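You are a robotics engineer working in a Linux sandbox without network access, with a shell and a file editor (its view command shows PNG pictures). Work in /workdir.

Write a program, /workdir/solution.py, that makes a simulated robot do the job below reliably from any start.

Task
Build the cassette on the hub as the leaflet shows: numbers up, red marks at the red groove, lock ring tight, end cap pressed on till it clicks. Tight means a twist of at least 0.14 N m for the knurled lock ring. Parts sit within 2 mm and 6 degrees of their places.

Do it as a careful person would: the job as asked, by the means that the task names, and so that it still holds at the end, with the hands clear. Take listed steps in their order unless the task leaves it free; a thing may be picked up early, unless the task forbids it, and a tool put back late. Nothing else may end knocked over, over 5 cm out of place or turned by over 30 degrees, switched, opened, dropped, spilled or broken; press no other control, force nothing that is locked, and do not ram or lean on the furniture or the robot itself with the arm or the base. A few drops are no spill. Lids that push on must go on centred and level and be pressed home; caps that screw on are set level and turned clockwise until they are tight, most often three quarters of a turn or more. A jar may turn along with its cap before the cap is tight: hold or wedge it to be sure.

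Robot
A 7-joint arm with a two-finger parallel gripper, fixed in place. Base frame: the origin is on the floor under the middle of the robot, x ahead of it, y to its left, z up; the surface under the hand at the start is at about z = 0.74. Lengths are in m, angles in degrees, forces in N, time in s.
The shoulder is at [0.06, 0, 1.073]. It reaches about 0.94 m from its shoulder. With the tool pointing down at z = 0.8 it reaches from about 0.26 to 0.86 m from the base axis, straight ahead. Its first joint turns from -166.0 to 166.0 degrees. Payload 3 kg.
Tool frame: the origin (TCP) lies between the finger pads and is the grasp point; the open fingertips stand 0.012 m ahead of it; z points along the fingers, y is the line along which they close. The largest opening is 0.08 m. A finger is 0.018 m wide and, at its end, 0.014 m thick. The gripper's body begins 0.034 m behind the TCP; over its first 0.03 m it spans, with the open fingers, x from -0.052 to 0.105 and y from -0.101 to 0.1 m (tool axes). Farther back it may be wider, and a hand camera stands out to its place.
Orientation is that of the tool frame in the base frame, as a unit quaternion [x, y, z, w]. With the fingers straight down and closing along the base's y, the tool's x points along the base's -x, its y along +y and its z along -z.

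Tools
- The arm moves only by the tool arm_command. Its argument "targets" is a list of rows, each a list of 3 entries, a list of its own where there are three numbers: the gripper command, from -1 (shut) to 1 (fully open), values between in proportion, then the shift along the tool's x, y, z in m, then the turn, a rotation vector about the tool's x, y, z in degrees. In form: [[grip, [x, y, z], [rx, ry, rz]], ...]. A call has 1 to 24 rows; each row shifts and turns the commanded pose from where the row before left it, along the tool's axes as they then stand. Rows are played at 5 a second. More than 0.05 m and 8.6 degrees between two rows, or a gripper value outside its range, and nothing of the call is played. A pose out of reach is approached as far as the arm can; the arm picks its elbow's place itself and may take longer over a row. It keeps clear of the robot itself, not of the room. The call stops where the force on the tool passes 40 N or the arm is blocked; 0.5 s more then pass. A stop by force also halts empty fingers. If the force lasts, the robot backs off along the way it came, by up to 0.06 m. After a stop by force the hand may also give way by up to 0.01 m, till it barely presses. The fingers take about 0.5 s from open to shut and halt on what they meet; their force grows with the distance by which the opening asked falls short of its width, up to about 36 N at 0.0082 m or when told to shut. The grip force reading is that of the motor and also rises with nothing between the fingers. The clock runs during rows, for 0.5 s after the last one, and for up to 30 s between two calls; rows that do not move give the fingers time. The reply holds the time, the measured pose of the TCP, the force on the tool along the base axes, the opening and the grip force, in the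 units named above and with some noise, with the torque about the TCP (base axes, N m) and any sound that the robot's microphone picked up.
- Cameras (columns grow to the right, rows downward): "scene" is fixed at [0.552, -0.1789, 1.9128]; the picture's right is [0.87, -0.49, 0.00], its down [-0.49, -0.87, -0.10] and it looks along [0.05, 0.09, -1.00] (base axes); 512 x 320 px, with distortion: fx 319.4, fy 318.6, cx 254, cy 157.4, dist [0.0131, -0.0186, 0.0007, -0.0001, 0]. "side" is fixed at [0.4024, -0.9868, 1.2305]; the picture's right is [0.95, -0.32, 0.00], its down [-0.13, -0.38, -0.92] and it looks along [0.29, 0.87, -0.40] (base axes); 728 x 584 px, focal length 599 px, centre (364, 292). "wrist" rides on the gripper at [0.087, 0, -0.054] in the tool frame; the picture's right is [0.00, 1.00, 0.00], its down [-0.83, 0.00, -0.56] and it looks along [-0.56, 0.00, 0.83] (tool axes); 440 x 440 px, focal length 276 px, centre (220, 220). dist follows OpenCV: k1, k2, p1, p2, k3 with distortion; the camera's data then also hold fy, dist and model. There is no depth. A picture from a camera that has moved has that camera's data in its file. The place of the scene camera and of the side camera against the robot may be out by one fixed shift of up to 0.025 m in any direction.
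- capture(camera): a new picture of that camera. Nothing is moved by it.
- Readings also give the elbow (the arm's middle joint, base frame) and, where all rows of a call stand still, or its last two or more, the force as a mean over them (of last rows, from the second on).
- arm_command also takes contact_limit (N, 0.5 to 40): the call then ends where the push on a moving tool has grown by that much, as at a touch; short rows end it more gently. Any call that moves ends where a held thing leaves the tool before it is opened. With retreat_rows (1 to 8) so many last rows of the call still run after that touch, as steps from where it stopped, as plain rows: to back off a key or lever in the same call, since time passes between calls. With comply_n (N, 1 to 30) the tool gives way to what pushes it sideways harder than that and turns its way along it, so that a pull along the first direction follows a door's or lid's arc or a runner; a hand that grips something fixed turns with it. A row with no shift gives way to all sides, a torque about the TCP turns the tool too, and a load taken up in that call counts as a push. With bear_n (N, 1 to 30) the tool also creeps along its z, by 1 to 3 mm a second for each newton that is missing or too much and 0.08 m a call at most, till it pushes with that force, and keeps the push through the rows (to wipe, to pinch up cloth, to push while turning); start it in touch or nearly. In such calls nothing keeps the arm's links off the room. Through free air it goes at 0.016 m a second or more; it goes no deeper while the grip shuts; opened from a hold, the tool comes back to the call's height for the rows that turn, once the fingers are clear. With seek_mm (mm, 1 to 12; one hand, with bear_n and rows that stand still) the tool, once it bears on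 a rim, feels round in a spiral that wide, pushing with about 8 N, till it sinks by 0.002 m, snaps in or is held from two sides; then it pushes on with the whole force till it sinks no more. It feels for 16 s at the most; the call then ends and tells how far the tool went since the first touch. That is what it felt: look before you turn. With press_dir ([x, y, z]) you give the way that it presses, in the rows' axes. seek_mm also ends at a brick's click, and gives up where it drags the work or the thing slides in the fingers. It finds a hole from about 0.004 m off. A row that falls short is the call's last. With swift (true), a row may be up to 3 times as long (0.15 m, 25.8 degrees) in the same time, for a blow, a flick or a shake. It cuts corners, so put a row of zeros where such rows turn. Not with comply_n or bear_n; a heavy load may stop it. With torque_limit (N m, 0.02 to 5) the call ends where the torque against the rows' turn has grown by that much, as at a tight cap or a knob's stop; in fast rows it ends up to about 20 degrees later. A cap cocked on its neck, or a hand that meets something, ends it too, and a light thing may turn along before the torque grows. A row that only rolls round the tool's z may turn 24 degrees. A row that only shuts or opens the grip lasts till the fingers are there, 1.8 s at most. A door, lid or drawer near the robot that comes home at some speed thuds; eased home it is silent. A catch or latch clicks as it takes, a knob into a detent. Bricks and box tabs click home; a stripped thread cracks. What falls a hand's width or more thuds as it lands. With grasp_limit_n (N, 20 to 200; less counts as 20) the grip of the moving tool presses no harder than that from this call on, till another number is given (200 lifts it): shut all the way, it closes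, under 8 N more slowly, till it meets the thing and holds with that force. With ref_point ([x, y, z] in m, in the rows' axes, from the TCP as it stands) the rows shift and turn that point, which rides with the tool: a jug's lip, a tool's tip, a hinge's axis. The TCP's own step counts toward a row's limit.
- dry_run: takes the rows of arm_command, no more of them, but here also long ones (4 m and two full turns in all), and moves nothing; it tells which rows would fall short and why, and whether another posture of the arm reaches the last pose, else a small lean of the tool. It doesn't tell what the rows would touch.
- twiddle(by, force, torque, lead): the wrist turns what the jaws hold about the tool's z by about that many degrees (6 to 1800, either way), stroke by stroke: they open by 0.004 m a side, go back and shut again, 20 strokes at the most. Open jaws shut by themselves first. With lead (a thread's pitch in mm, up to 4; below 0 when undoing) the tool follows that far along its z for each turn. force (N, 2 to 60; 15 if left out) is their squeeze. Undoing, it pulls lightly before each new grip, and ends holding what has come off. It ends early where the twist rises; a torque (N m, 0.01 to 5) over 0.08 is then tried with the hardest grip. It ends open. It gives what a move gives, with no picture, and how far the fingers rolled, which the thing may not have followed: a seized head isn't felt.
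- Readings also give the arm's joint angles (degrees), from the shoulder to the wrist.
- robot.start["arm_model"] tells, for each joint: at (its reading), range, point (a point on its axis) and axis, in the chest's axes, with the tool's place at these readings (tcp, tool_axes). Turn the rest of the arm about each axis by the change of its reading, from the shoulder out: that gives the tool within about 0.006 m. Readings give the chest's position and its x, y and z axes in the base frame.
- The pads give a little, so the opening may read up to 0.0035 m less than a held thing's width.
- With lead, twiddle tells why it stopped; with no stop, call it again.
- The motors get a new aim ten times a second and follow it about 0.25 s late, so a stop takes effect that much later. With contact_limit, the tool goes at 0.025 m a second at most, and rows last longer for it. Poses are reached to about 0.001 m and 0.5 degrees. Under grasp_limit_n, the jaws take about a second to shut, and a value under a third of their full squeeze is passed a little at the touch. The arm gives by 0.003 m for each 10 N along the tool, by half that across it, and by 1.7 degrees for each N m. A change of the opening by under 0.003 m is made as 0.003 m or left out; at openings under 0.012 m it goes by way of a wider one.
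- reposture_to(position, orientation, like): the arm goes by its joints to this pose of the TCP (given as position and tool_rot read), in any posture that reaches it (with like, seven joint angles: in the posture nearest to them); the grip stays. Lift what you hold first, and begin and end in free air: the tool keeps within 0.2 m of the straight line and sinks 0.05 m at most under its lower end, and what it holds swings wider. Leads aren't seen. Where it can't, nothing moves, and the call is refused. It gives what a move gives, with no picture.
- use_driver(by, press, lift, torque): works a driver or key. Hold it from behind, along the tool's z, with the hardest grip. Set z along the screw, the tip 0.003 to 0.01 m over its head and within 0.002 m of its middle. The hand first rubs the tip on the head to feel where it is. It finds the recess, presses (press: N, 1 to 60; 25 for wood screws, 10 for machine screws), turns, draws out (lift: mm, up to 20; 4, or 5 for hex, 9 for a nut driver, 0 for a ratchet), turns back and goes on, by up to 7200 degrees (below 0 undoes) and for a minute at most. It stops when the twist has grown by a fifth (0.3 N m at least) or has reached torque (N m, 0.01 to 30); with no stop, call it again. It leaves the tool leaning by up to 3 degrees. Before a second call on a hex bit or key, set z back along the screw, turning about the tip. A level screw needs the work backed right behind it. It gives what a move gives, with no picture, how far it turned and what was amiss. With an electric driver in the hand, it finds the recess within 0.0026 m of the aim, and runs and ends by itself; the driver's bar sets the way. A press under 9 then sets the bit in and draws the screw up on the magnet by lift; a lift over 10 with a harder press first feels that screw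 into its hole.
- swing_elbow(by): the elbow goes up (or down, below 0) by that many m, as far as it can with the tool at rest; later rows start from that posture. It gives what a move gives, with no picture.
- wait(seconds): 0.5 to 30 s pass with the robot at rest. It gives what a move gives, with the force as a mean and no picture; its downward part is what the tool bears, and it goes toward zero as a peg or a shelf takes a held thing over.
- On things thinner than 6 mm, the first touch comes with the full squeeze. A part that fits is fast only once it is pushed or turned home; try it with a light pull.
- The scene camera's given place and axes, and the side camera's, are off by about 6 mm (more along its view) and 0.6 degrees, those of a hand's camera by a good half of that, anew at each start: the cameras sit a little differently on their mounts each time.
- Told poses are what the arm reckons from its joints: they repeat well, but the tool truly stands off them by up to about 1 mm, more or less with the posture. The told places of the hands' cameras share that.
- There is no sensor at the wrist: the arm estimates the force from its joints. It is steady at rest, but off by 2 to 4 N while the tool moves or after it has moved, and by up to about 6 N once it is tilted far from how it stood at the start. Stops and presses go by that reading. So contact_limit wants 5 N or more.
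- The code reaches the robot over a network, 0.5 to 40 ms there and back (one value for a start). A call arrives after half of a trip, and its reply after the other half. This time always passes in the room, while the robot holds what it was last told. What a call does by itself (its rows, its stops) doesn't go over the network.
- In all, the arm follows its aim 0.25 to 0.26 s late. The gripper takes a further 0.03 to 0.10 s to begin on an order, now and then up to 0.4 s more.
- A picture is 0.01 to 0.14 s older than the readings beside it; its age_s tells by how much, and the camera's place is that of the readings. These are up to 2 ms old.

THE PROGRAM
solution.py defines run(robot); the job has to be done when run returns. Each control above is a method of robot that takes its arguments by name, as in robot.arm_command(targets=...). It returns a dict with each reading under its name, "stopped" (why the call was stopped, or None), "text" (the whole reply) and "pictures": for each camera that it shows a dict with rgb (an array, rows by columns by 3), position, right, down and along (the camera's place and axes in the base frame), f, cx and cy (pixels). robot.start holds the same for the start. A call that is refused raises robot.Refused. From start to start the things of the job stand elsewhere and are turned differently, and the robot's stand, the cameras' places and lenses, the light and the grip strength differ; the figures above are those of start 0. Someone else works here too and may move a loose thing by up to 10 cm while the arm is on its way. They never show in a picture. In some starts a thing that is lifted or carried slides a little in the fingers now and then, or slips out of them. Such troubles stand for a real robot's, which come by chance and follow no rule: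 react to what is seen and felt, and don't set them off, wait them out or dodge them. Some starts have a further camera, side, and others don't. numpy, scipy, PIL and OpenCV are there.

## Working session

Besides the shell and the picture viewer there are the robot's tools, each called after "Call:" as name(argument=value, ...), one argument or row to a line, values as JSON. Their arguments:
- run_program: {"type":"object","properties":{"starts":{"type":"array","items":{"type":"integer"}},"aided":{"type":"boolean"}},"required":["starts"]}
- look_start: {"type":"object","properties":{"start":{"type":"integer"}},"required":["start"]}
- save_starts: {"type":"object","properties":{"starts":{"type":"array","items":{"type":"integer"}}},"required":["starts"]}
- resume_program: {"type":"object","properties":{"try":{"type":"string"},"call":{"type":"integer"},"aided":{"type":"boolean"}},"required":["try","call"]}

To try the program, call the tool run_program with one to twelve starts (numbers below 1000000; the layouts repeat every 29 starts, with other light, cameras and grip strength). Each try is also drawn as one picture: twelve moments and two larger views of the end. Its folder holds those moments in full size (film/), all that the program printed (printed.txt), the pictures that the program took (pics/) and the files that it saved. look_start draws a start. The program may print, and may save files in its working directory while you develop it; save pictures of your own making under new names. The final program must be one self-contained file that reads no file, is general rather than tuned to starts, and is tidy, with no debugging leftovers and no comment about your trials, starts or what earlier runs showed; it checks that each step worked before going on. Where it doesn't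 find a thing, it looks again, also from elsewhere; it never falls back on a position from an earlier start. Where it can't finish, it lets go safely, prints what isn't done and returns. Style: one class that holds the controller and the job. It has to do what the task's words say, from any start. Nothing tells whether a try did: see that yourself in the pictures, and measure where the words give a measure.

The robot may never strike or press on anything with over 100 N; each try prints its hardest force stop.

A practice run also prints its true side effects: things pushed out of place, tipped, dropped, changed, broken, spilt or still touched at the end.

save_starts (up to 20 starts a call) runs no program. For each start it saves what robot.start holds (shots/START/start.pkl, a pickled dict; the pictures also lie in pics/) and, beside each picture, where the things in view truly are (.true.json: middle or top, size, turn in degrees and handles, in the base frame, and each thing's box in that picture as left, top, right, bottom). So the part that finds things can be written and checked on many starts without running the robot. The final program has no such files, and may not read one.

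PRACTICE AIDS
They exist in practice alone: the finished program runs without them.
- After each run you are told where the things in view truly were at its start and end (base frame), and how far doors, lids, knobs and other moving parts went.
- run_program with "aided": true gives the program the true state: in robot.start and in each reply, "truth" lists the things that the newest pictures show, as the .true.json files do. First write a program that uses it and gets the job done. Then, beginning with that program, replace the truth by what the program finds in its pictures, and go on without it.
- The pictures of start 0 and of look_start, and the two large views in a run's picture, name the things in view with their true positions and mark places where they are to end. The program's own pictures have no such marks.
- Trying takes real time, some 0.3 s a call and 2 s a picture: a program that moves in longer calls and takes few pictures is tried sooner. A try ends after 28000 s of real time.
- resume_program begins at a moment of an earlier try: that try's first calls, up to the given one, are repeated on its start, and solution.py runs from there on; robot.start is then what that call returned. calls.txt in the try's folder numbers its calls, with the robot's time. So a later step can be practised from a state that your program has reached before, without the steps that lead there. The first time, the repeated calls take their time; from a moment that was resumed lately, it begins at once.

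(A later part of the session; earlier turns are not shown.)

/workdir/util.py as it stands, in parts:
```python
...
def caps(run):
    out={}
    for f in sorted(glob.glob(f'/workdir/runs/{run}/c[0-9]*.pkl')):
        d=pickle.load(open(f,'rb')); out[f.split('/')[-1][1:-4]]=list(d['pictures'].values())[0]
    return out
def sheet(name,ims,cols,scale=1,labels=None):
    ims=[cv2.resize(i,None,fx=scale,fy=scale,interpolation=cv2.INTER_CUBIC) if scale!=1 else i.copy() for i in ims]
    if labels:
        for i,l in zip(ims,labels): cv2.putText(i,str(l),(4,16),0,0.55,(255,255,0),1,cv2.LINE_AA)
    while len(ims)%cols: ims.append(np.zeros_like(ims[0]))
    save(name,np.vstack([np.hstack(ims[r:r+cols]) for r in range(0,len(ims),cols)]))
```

View /workdir/tmp/a.png

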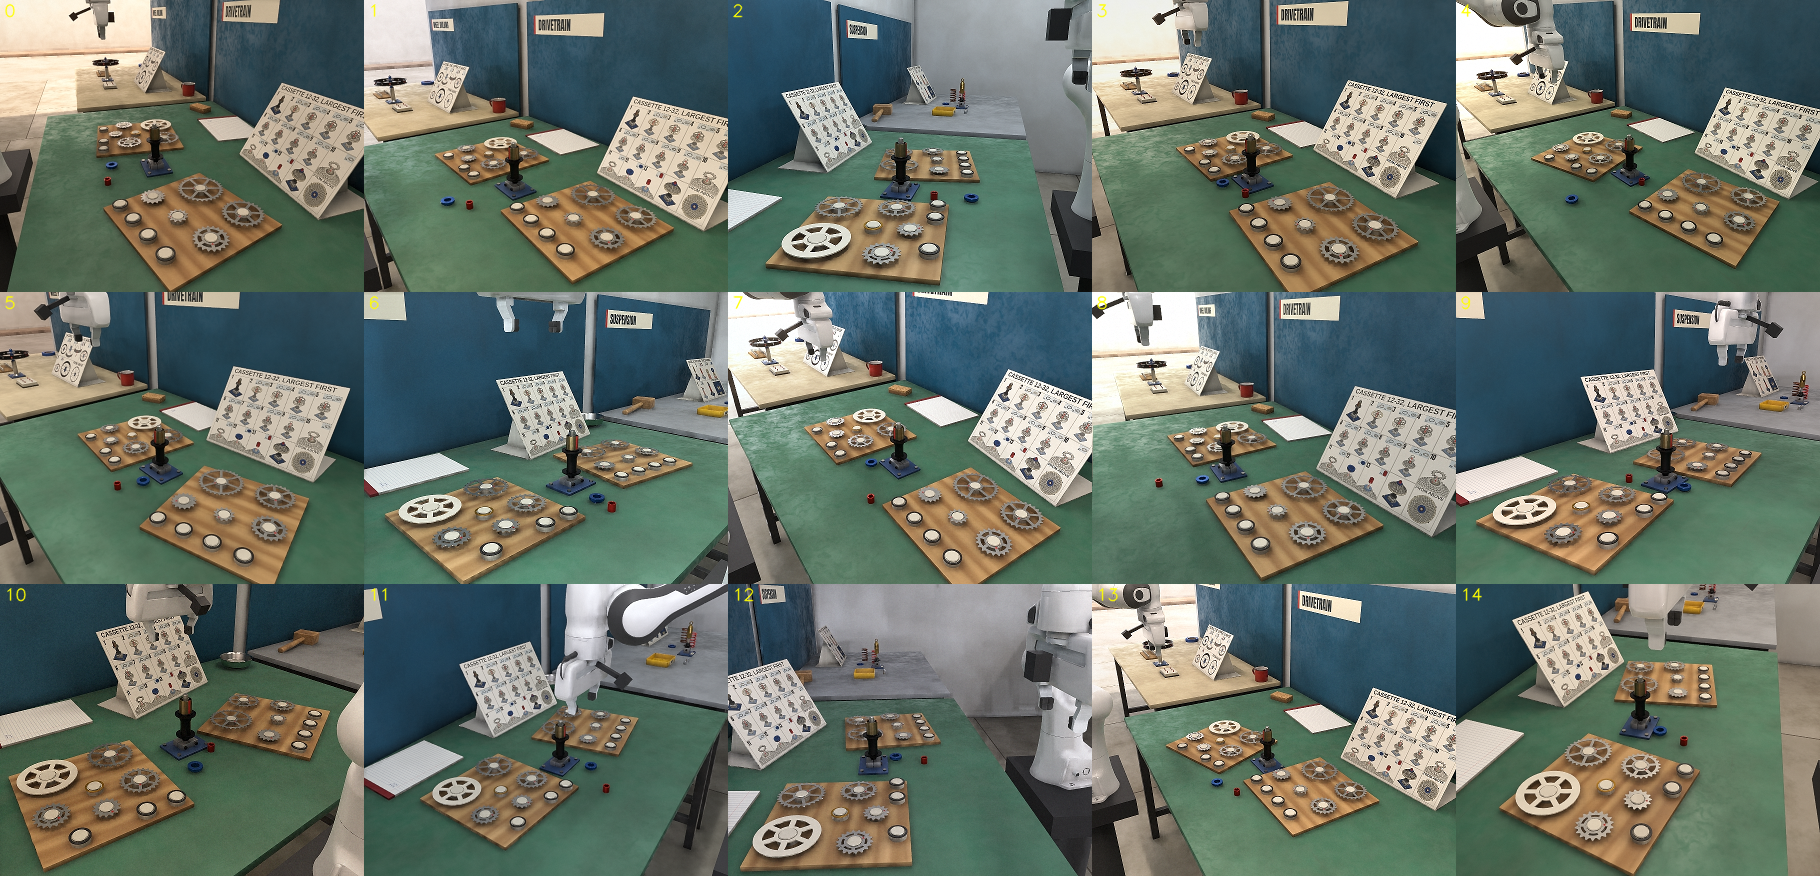

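```bash
cd /workdir; cut -c1-210 runs/004_start0/printed.txt | head -90; python3 -c "
from util import *
C=caps('004_start0');k=list(C)
sheet('a',[C[i]['rgb'] for i in k[:17]],5,0.85,k[:17])
sheet('b',[C[i]['rgb'] for i in k[17:]],4,1,k[17:])
"
```

```text
go t 2.4 [0.6001, -0.0806, 1.0499] err [ 0.1 -0.6 -0.1] 0.16 F [-1.1, -1.9, 1.3] T [0.37, -0.22, 0.18] op 0.0799 0.1 [10.9, 1.0, -19.5, 120.6, 0.5, 58.6, -8.8]
go t 3.7 [0.6144, -0.0824, 0.921] err [0.4 0.6 1. ] 0.00 F [-1.3, 0.0, 2.0] T [0.22, -0.08, 0.09] op 0.0799 0.0 [9.2, 14.6, -17.9, 124.4, 6.6, 41.9, -13.0]
go t 5.5 [0.6137, -0.0822, 0.9193] err [-0.3  0.8 -0.7] 0.45 F [-0.8, -1.4, 0.6] T [0.35, -0.14, -0.03] op 0.0799 0.1 [14.4, 15.0, -23.1, 124.8, 8.8, 41.5, 30.8]
go t 7.3 [0.6134, -0.0838, 0.9192] err [-0.6 -0.8 -0.8] 0.20 F [-0.1, 0.6, 1.3] T [0.2, 0.02, -0.01] op 0.0799 0.1 [22.3, 16.2, -31.2, 124.6, 12.4, 42.0, 72.8]
go t 9.2 [0.6143, -0.0829, 0.9201] err [0.3 0.1 0.1] 0.32 F [0.0, -0.4, 1.6] T [0.22, -0.14, 0.13] op 0.0799 0.1 [28.1, 17.5, -37.2, 124.1, 15.8, 43.0, 115.7]
go t 13.2 [0.6144, -0.0823, 0.921] err [0.4 0.7 1. ] 0.71 F [-0.9, -1.2, 1.1] T [0.23, -0.19, -0.02] op 0.0799 0.1 [8.9, 14.6, -17.5, 124.3, 5.9, 42.0, -13.0]
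go t 14.9 [0.6144, -0.0834, 0.9192] err [ 0.4 -0.4 -0.8] 0.18 F [-0.9, -0.6, -0.1] T [0.36, -0.09, 0.11] op 0.0799 0.1 [2.7, 14.3, -11.4, 124.6, 4.6, 41.4, -56.6]
go t 15.7 [0.6131, -0.0827, 0.9201] err [-0.9  0.3  0.1] 0.42 F [0.1, 0.2, 0.0] T [0.29, -0.02, 0.06] op 0.0799 0.1 [2.8, 14.0, -11.4, 124.8, 4.5, 41.5, -56.4]
go t 17.5 [0.6144, -0.0836, 0.92] err [ 0.4 -0.6  0. ] 0.64 F [-1.4, 0.2, 0.7] T [0.08, -0.33, 0.11] op 0.0799 0.0 [-2.8, 14.0, -5.7, 124.6, 1.5, 41.3, -100.0]
go t 18.3 [0.6144, -0.0832, 0.9199] err [ 0.4 -0.2 -0.1] 0.40 F [0.0, -0.5, 1.2] T [0.15, -0.15, 0.15] op 0.0799 0.1 [-3.1, 14.1, -5.6, 124.4, 2.5, 41.7, -100.2]
go t 20.0 [0.6137, -0.0829, 0.92] err [-0.3  0.1  0. ] 0.26 F [-0.1, 1.0, 0.9] T [0.16, -0.07, 0.11] op 0.0799 0.0 [-5.0, 13.8, -3.5, 124.9, 1.0, 41.1, -144.0]
go t 20.8 [0.6137, -0.0828, 0.9199] err [-0.3  0.2 -0.1] 0.38 F [0.4, 0.0, 1.2] T [0.26, -0.01, 0.15] op 0.0799 0.1 [-5.1, 14.0, -3.4, 124.5, 1.2, 41.9, -144.1]
go t 22.6 [0.615, -0.0826, 0.9204] err [1.  0.4 0.4] 0.50 F [-0.9, -0.6, 2.3] T [0.15, -0.07, 0.08] op 0.0799 0.0 [-11.0, 13.9, 2.5, 124.7, -0.6, 41.0, -188.4]
go t 25.6 [0.6142, -0.0834, 0.9894] err [ 0.2 -0.4 -0.6] 0.44 F [-0.9, -0.2, -0.4] T [0.13, -0.17, -0.06] op 0.0799 0.1 [-3.7, 7.5, -4.9, 121.8, 0.6, 50.8, -98.5]
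go t 28.6 [0.6141, -0.0835, 0.9915] err [ 0.1 -0.5  1.5] 0.41 F [-1.4, 0.1, 1.2] T [0.24, -0.12, 0.03] op 0.0799 0.1 [0.9, 7.6, -9.8, 121.4, 1.9, 51.6, -10.0]
go t 31.6 [0.6138, -0.0831, 0.9893] err [-0.2 -0.1 -0.7] 0.14 F [-1.3, -0.6, 0.2] T [0.23, -0.22, 0.16] op 0.0799 0.0 [6.0, 7.7, -14.8, 121.9, 2.4, 50.6, 79.9]
go t 34.6 [0.6146, -0.0831, 0.9403] err [ 0.6 -0.1  0.3] 0.51 F [-1.3, -0.9, 1.0] T [0.12, -0.23, 0.19] op 0.0799 0.0 [-1.7, 11.9, -7.0, 124.1, 2.2, 44.0, -10.5]
go t 36.3 [0.6551, -0.0831, 0.9218] err [-0.3 -0.1  0.2] 0.23 F [-0.4, 1.2, 0.3] T [0.08, -0.09, 0.2] op 0.0799 0.1 [0.0, 40.8, -9.1, 79.1, 1.3, 94.2, -9.0]
go t 37.5 [0.6441, -0.0835, 0.9319] err [-0.3 -0.5 -0.4] 0.30 F [-1.0, -1.1, 0.5] T [0.37, -0.16, -0.06] op 0.0799 0.1 [0.9, 25.9, -9.4, 101.7, 1.7, 69.8, -8.9]
go t 39.3 [0.6082, -0.0822, 0.9426] err [-0.1  0.8  0.8] 0.24 F [-0.2, -1.4, 0.6] T [0.23, -0.06, 0.07] op 0.0799 0.1 [-3.5, 6.4, -2.6, 141.4, 22.2, 7.6, -27.3]
go t 42.2 [0.5918, -0.0835, 0.936] err [ 0.9 -0.5 -0.7] 0.41 F [-0.8, -1.7, 0.5] T [0.36, -0.2, 0.31] op 0.0799 0.0 [60.6, 16.7, -64.0, 136.1, 128.9, 15.5, -121.2]
go t 44.1 [0.6128, -0.0838, 0.94] err [-1.2 -0.8 -0. ] 0.11 F [-0.9, -0.3, 0.3] T [0.09, -0.16, 0.01] op 0.0799 0.1 [56.5, 29.6, -68.2, 122.4, 35.8, 51.5, -32.9]
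go t 45.6 [0.615, -0.0818, 0.9352] err [1.  1.2 0.2] 0.37 F [0.4, 0.4, 0.9] T [0.11, -0.04, 0.14] op 0.0799 0.1 [36.8, 27.4, -56.3, 116.3, 51.2, 68.2, -46.5]
go t 47.6 [0.6138, -0.0831, 0.9348] err [-0.2 -0.1 -0.2] 0.44 F [-1.5, -1.3, 0.4] T [0.21, -0.17, 0.12] op 0.0799 0.1 [69.2, 44.7, -75.2, 124.8, 26.4, 44.3, -20.3]
go t 49.2 [0.6142, -0.0835, 0.9196] err [ 0.2 -0.5 -0.4] 0.49 F [-1.0, -0.9, 0.7] T [0.34, -0.17, 0.06] op 0.0799 0.1 [53.1, 30.6, -64.0, 122.6, 36.6, 49.2, -33.5]
small moves
[0, 0, 0] t 49.9 [0.6142, -0.0833, 0.9196]  F [-1.0, -0.9, 0.7] T [0.34, -0.17, 0.06] op 0.0799 0.0 [53.2, 30.5, -64.0, 122.6, 36.6, 49.1, -33.5]
[-0.003, 1.0, -0.004, 0.0]
[0.0003, 0, 0] t 50.7 [0.6142, -0.0833, 0.9196]  F [-0.9, -0.9, 0.6] T [0.34, -0.16, 0.06] op 0.0799 0.1 [53.2, 30.6, -64.0, 122.6, 36.6, 49.1, -33.5]
[-0.003, 1.0, -0.004, 0.0]
[0.0003, 0, 0] t 51.4 [0.6142, -0.0833, 0.9196]  F [-0.9, -0.9, 0.6] T [0.34, -0.17, 0.06] op 0.0799 0.0 [53.2, 30.6, -64.0, 122.6, 36.6, 49.1, -33.5]
[-0.003, 1.0, -0.004, 0.0]
[0.0003, 0, 0] t 52.2 [0.6135, -0.0831, 0.9196]  F [0.3, -0.2, -0.5] T [0.22, -0.05, 0.05] op 0.0799 0.1 [53.3, 30.4, -64.0, 122.8, 36.6, 49.0, -33.5]
[-0.003, 1.0, -0.004, 0.0]
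[-0.0003, 0, 0] t 52.9 [0.6134, -0.0833, 0.9196]  F [0.2, -0.3, -0.4] T [0.22, -0.05, 0.05] op 0.0799 0.0 [53.2, 30.4, -64.0, 122.8, 36.6, 49.0, -33.5]
[-0.003, 1.0, -0.004, 0.0]
[-0.0003, 0, 0] t 53.7 [0.6134, -0.0833, 0.9196]  F [0.2, -0.3, -0.5] T [0.23, -0.06, 0.05] op 0.0799 0.1 [53.2, 30.4, -64.0, 122.8, 36.6, 49.0, -33.5]
[-0.003, 1.0, -0.004, 0.0]
[-0.0003, 0, 0] t 54.4 [0.6141, -0.0831, 0.9196]  F [-0.8, -0.3, 0.7] T [0.21, -0.15, 0.04] op 0.0799 0.0 [53.1, 30.6, -63.9, 122.6, 36.6, 49.1, -33.5]
[-0.003, 1.0, -0.004, 0.0]
[0, 0.0003, 0] t 55.2 [0.6141, -0.083, 0.9197]  F [-0.6, 0.1, 0.5] T [0.18, -0.12, 0.03] op 0.0799 0.0 [53.1, 30.5, -63.9, 122.6, 36.6, 49.1, -33.5]
[-0.003, 1.0, -0.004, 0.0]
[0, 0.0003, 0] t 55.9 [0.6141, -0.083, 0.9197]  F [-0.6, 0.1, 0.5] T [0.18, -0.12, 0.03] op 0.0799 0.0 [53.1, 30.5, -63.9, 122.6, 36.6, 49.1, -33.5]
[-0.003, 1.0, -0.004, 0.0]
[0, -0.0003, 0] t 56.7 [0.6141, -0.083, 0.9197]  F [-0.6, 0.1, 0.5] T [0.18, -0.11, 0.03] op 0.0799 0.1 [53.1, 30.5, -63.9, 122.6, 36.6, 49.1, -33.5]
[-0.003, 1.0, -0.004, 0.0]
[0, -0.0003, 0] t 57.4 [0.6141, -0.083, 0.9197]  F [-0.6, 0.1, 0.5] T [0.18, -0.12, 0.03] op 0.0799 0.1 [53.1, 30.5, -63.9, 122.6, 36.6, 49.1, -33.5]
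[-0.003, 1.0, -0.004, 0.0]
[0, 0, 0.001] t 58.2 [0.6144, -0.0832, 0.9185]  F [-1.3, 0.5, 1.0] T [0.2, -0.21, 0.06] op 0.0799 0.1 [53.0, 30.6, -63.8, 122.6, 36.7, 49.0, -33.5]
[-0.003, 1.0, -0.004, 0.0]
[0, 0, 0.001] t 58.9 [0.6142, -0.083, 0.9177]  F [-0.6, 0.7, 1.2] T [0.15, -0.14, 0.06] op 0.0799 0.1 [52.9, 30.7, -63.6, 122.6, 36.8, 48.9, -33.6]
[-0.003, 1.0, -0.004, 0.0]
[0, 0, -0.002] t 59.7 [0.614, -0.0832, 0.9197]  F [-0.1, -1.0, 0.5] T [0.38, -0.11, 0.01] op 0.0799 0.1 [53.1, 30.5, -63.9, 122.6, 36.5, 49.1, -33.5]
[-0.003, 1.0, -0.004, 0.0]
[0, 0, 0] t 60.4 [0.614, -0.0832, 0.9195]  F [-0.1, -1.0, 0.5] T [0.38, -0.11, 0.01] op 0.0799 0.0 [53.1, 30.5, -63.9, 122.6, 36.5, 49.1, -33.5]
[-0.003, 1.0, -0.004, 0.0]
[0, 0, 0] t 61.2 [0.614, -0.0832, 0.9195]  F [-0.1, -1.0, 0.5] T [0.37, -0.11, 0.01] op 0.0799 0.0 [53.1, 30.5, -63.9, 122.6, 36.5, 49.1, -33.5]
[-0.003, 1.0, -0.004, 0.0]
wait t 63.7 [0.614, -0.0832, 0.9196]  F [-0.1, -1.0, 0.6] T [0.37, -0.11, 0.01] op 0.0799 0.1 [53.1, 30.5, -63.9, 122.6, 36.5, 49.1, -33.5]
go t 65.5 [0.3997, -0.0689, 0.8996] err [-0.3  1.1 -0.4] 0.50 F [-0.9, 0.1, 1.6] T [0.18, -0.29, 0.14] op 0.0799 0.1 [112.5, 29.0, -115.0, 162.7, 44.8, 39.3, -42.9]
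grip t 67.1 [0.4002, -0.0688, 0.8997]  F [-0.3, -0.3, 1.7] T [0.19, -0.22, 0.15] op 0.05 0.0 [112.3, 29.0, -114.9, 162.6, 44.7, 39.4, -42.8]
grip t 68.7 [0.4002, -0.0688, 0.8997]  F [-0.2, -0.3, 1.7] T [0.2, -0.22, 0.15] op 0.02 0.1 [112.3, 29.0, -114.9, 162.6, 44.7, 39.4, -42.8]
grip t 70.3 [0.4002, -0.0688, 0.8997]  F [-0.2, -0.3, 1.7] T [0.19, -0.22, 0.16] op 0.0 27.7 [112.3, 29.0, -114.9, 162.6, 44.7, 39.4, -42.8]
grip t 72.1 [0.4002, -0.0688, 0.8997]  F [-0.2, -0.3, 1.7] T [0.19, -0.22, 0.15] op 0.0799 0.1 [112.3, 29.0, -114.9, 162.6, 44.7, 39.4, -42.8]
go t 74.0 [0.4995, -0.3008, 0.8996] err [-0.5 -0.8 -0.4] 0.41 F [-0.2, -0.1, 1.1] T [0.22, -0.06, 0.18] op 0.0799 0.0 [27.1, 26.2, -61.5, 128.7, 34.1, 43.8, -38.2]
go t 76.0 [0.6225, -0.519, 0.8015] err [-1.5  0.   1.5] 0.61 F [0.1, -0.5, 0.3] T [0.13, -0.02, 0.2] op 0.0799 0.0 [-17.5, 69.8, -43.6, 62.3, 45.8, 63.7, -19.8]
go t 77.2 [0.6986, -0.4311, 0.8002] err [-1.4 -1.1  0.2] 0.17 F [-0.9, -2.2, 0.7] T [0.45, -0.11, 0.1] op 0.0799 0.0 [-2.8, 64.8, -41.9, 78.2, 53.8, 40.7, -19.9]
go t 79.2 [0.5388, -0.3091, 0.85] err [ 0.8 -0.1  0. ] 0.36 F [-0.9, -1.1, 1.0] T [0.26, -0.14, 0.11] op 0.0799 0.1 [13.7, 33.6, -46.6, 121.1, 38.3, 40.7, -58.5]
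go t 80.2 [0.5377, -0.3087, 0.8] err [-0.3  0.3  0. ] 0.34 F [-1.0, -0.9, 0.9] T [0.16, -0.11, 0.11] op 0.0799 0.1 [9.9, 39.7, -41.5, 119.4, 44.1, 37.6, -62.2]
go t 83.2 [0.5373, -0.3083, 0.8] err [-0.7  0.7  0. ] 0.28 F [-0.8, -1.0, -0.1] T [0.21, -0.24, 0.13] op 0.0799 0.0 [20.9, 48.4, -53.6, 118.1, 57.7, 45.1, 20.9]
go t 86.2 [0.5387, -0.3092, 0.7999] err [ 0.7 -0.2 -0.1] 0.34 F [-0.2, -0.6, 0.2] T [0.2, -0.18, 0.07] op 0.0799 0.0 [10.3, 40.1, -41.9, 119.3, 44.8, 37.6, -62.7]
go t 89.2 [0.5376, -0.3092, 0.7996] err [-0.4 -0.2 -0.4] 0.46 F [0.1, -0.9, 0.8] T [0.16, -0.13, 0.24] op 0.0799 0.1 [-5.4, 33.1, -25.9, 121.4, 27.2, 30.9, -141.1]
go t 92.2 [0.5377, -0.3096, 0.8507] err [-0.3 -0.6  0.7] 0.28 F [-0.3, -1.1, -0.4] T [0.3, -0.24, -0.12] op 0.0799 0.2 [13.6, 33.5, -46.6, 121.2, 38.1, 41.0, -58.3]
go t 94.1 [0.4201, -0.2006, 0.9003] err [ 0.1 -0.6  0.3] 0.36 F [0.0, -0.5, 0.8] T [0.35, -0.07, 0.04] op 0.0799 0.0 [82.5, 13.0, -108.1, 152.9, 22.6, 33.6, -45.2]
go t 96.2 [0.4298, -0.1522, 0.8011] err [-0.   1.  -0.2] 0.24 F [-0.7, 0.5, 1.8] T [0.12, -0.16, 0.26] op 0.0799 0.1 [78.3, -35.8, -114.3, 154.2, 50.1, 10.2, -136.2]
go t 98.5 [0.4, -0.1007, 0.9003] err [ 0.  -0.7  0.3] 0.16 F [-1.3, -1.5, -0.4] T [0.18, -0.35, 0.07] op 0.0799 0.1 [97.2, 40.3, -104.1, 159.6, 56.9, 48.7, -56.2]
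go t 100.4 [0.4449, -0.0113, 0.8011] err [-0.4 -0.6 -0.2] 0.38 F [-1.4, -1.3, 0.2] T [0.23, -0.26, 0.27] op 0.0799 0.0 [95.9, 59.3, -59.7, 150.3, 150.4, 16.2, -64.6]
go t 102.8 [0.4006, -0.0495, 0.9999] err [ 0.6  0.5 -0.1] 0.68 F [-0.7, 0.8, -0.4] T [0.05, -0.18, 0.04] op 0.0799 0.0 [120.4, 47.5, -128.1, 157.5, 40.0, 63.6, -40.0]
```

View /workdir/tmp/a.png

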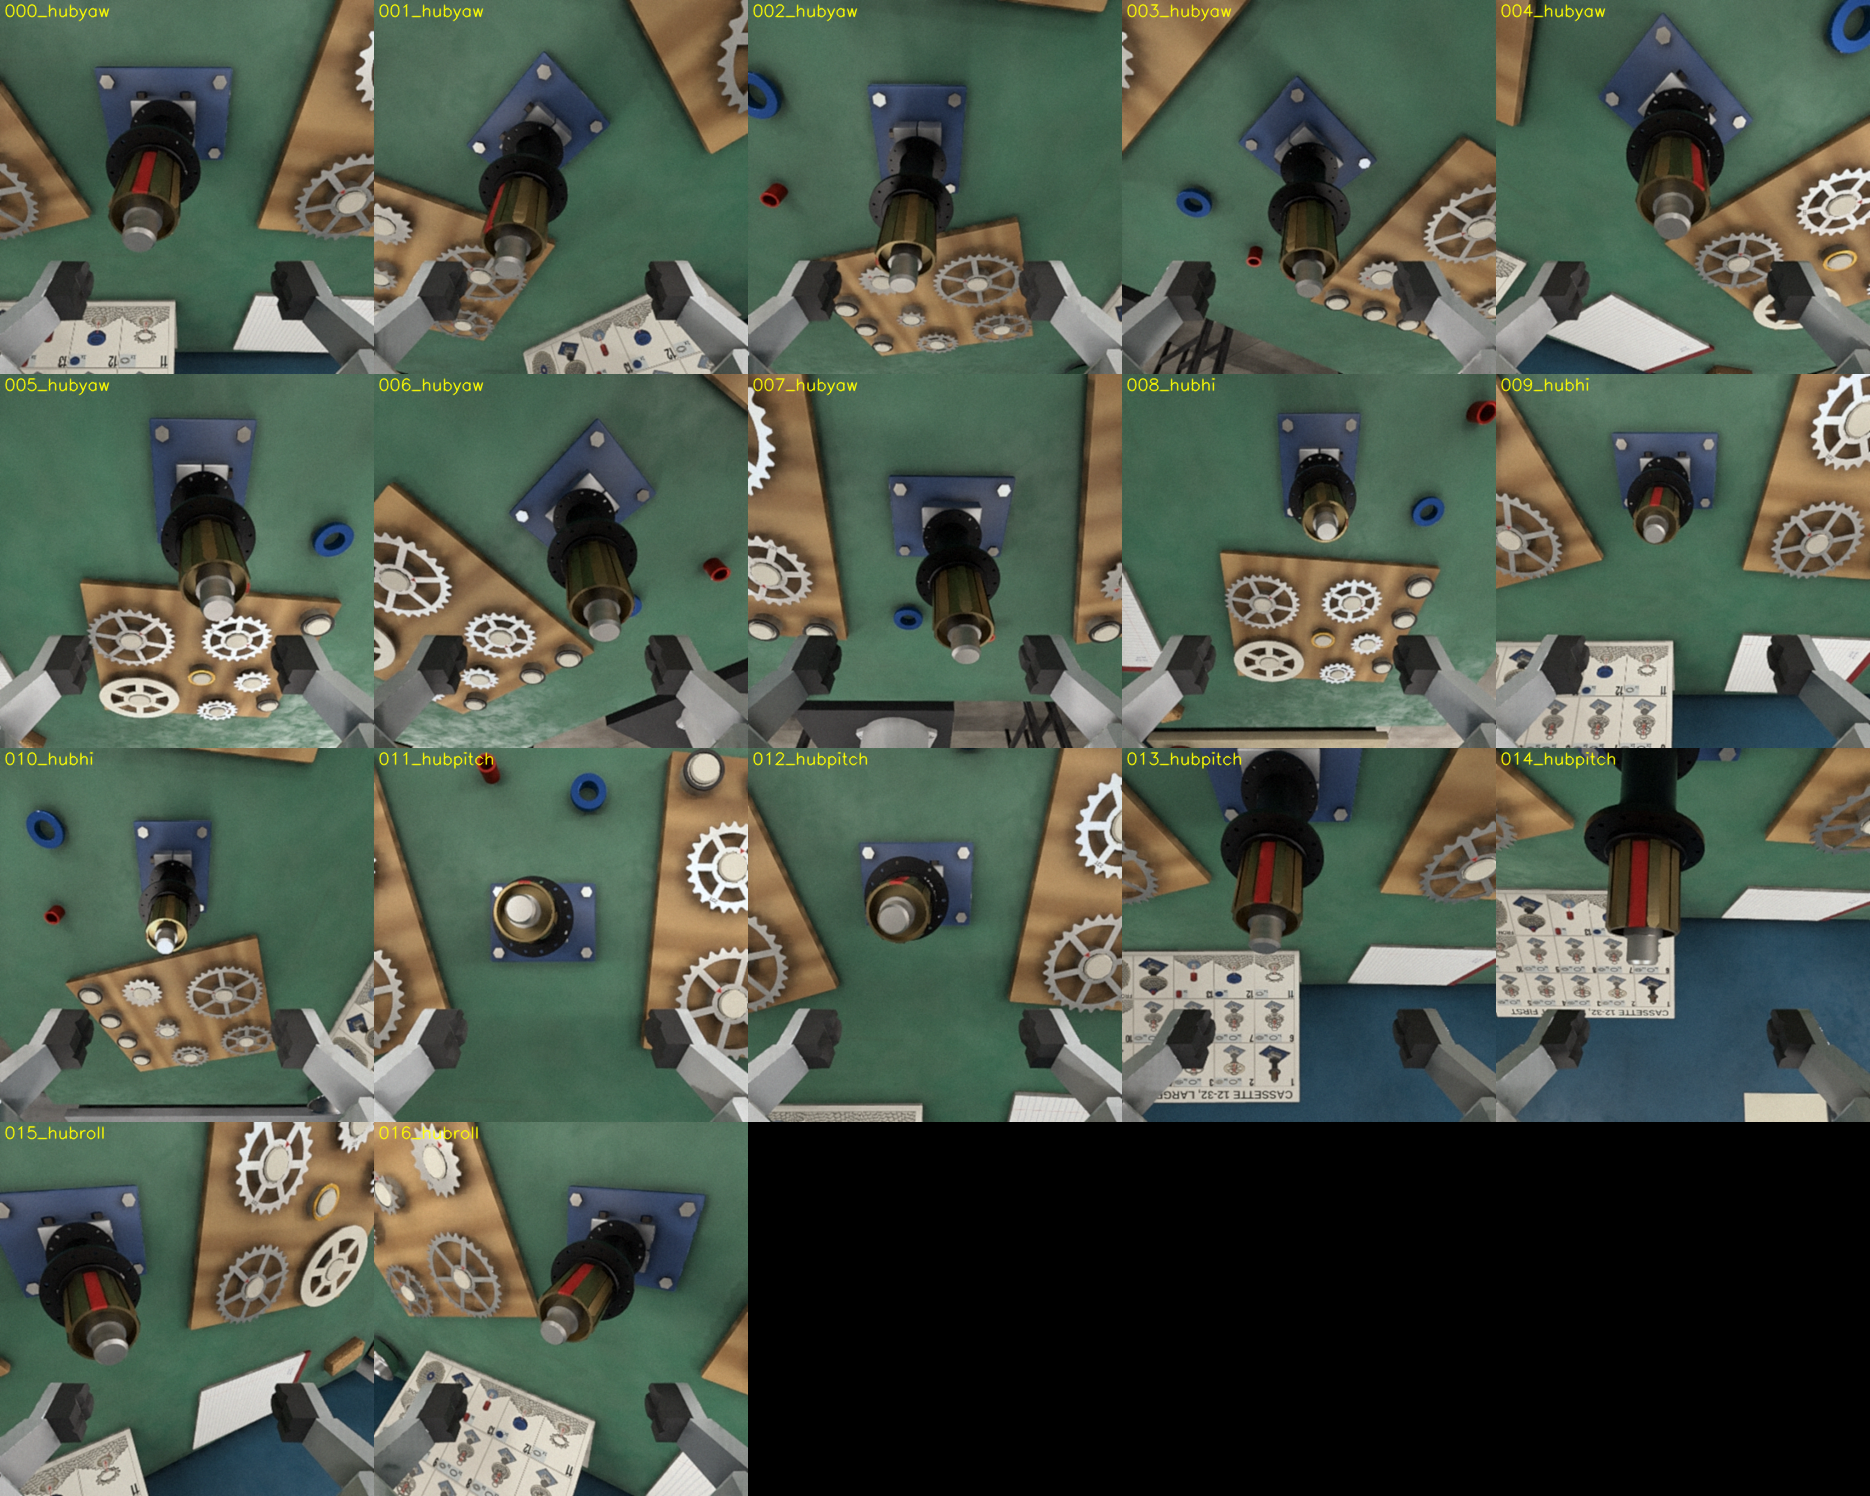

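View /workdir/tmp/b.png

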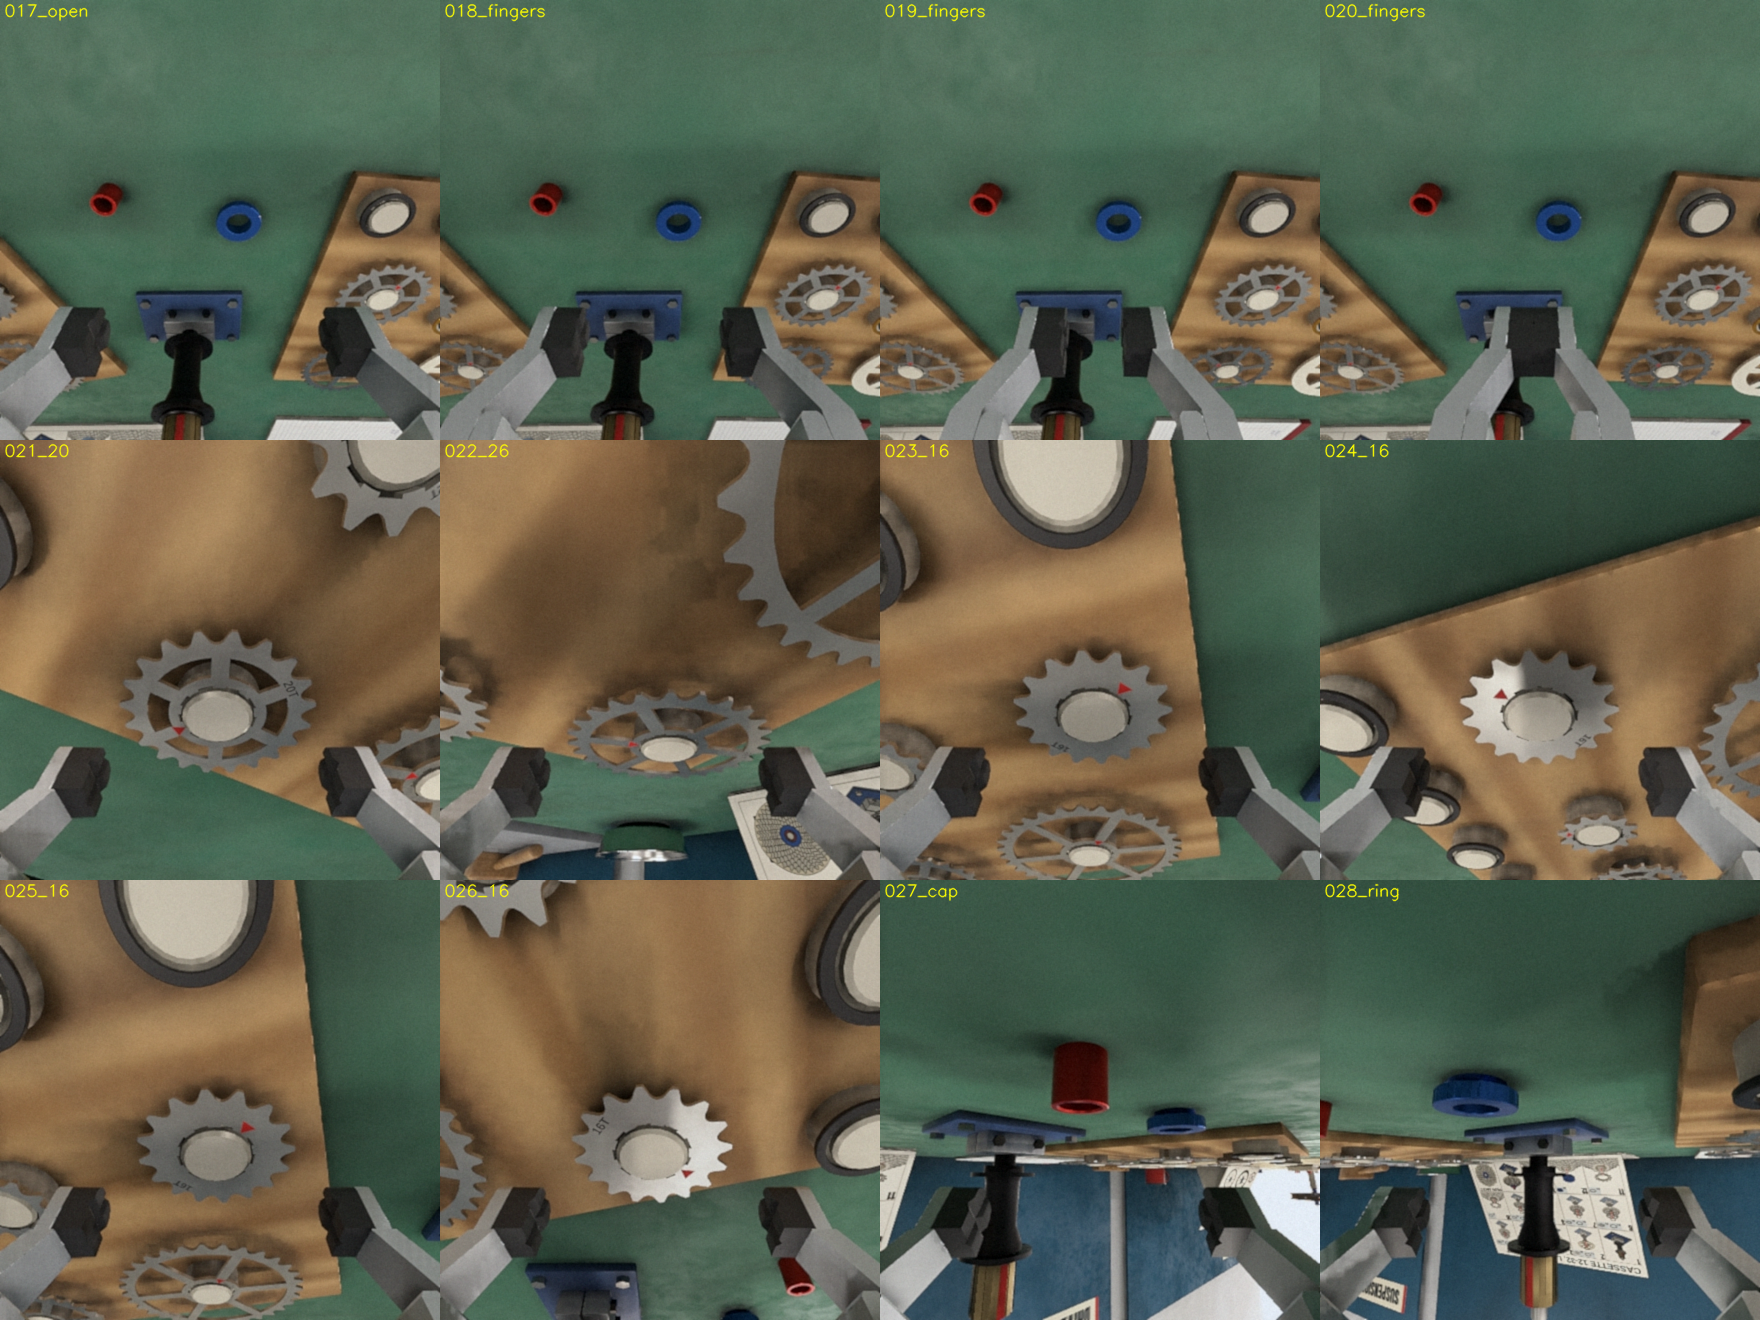

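```bash
cd /workdir; python3 -c "
from util import *
C=caps('004_start0');k=list(C)
def z(i,x,y,h=75):
    im=C[k[i]]['rgb'][y-h:y+h,x-h:x+h]; return (255*(im/255.)**0.7).astype(np.uint8)
sheet('a',[z(0,172,225),z(11,185,195),z(13,172,165),z(14,175,180),z(2,190,275),z(10,198,205),z(27,200,200),z(28,190,210),z(20,220,345)],3,4)
"
```

```text
(no output)
```

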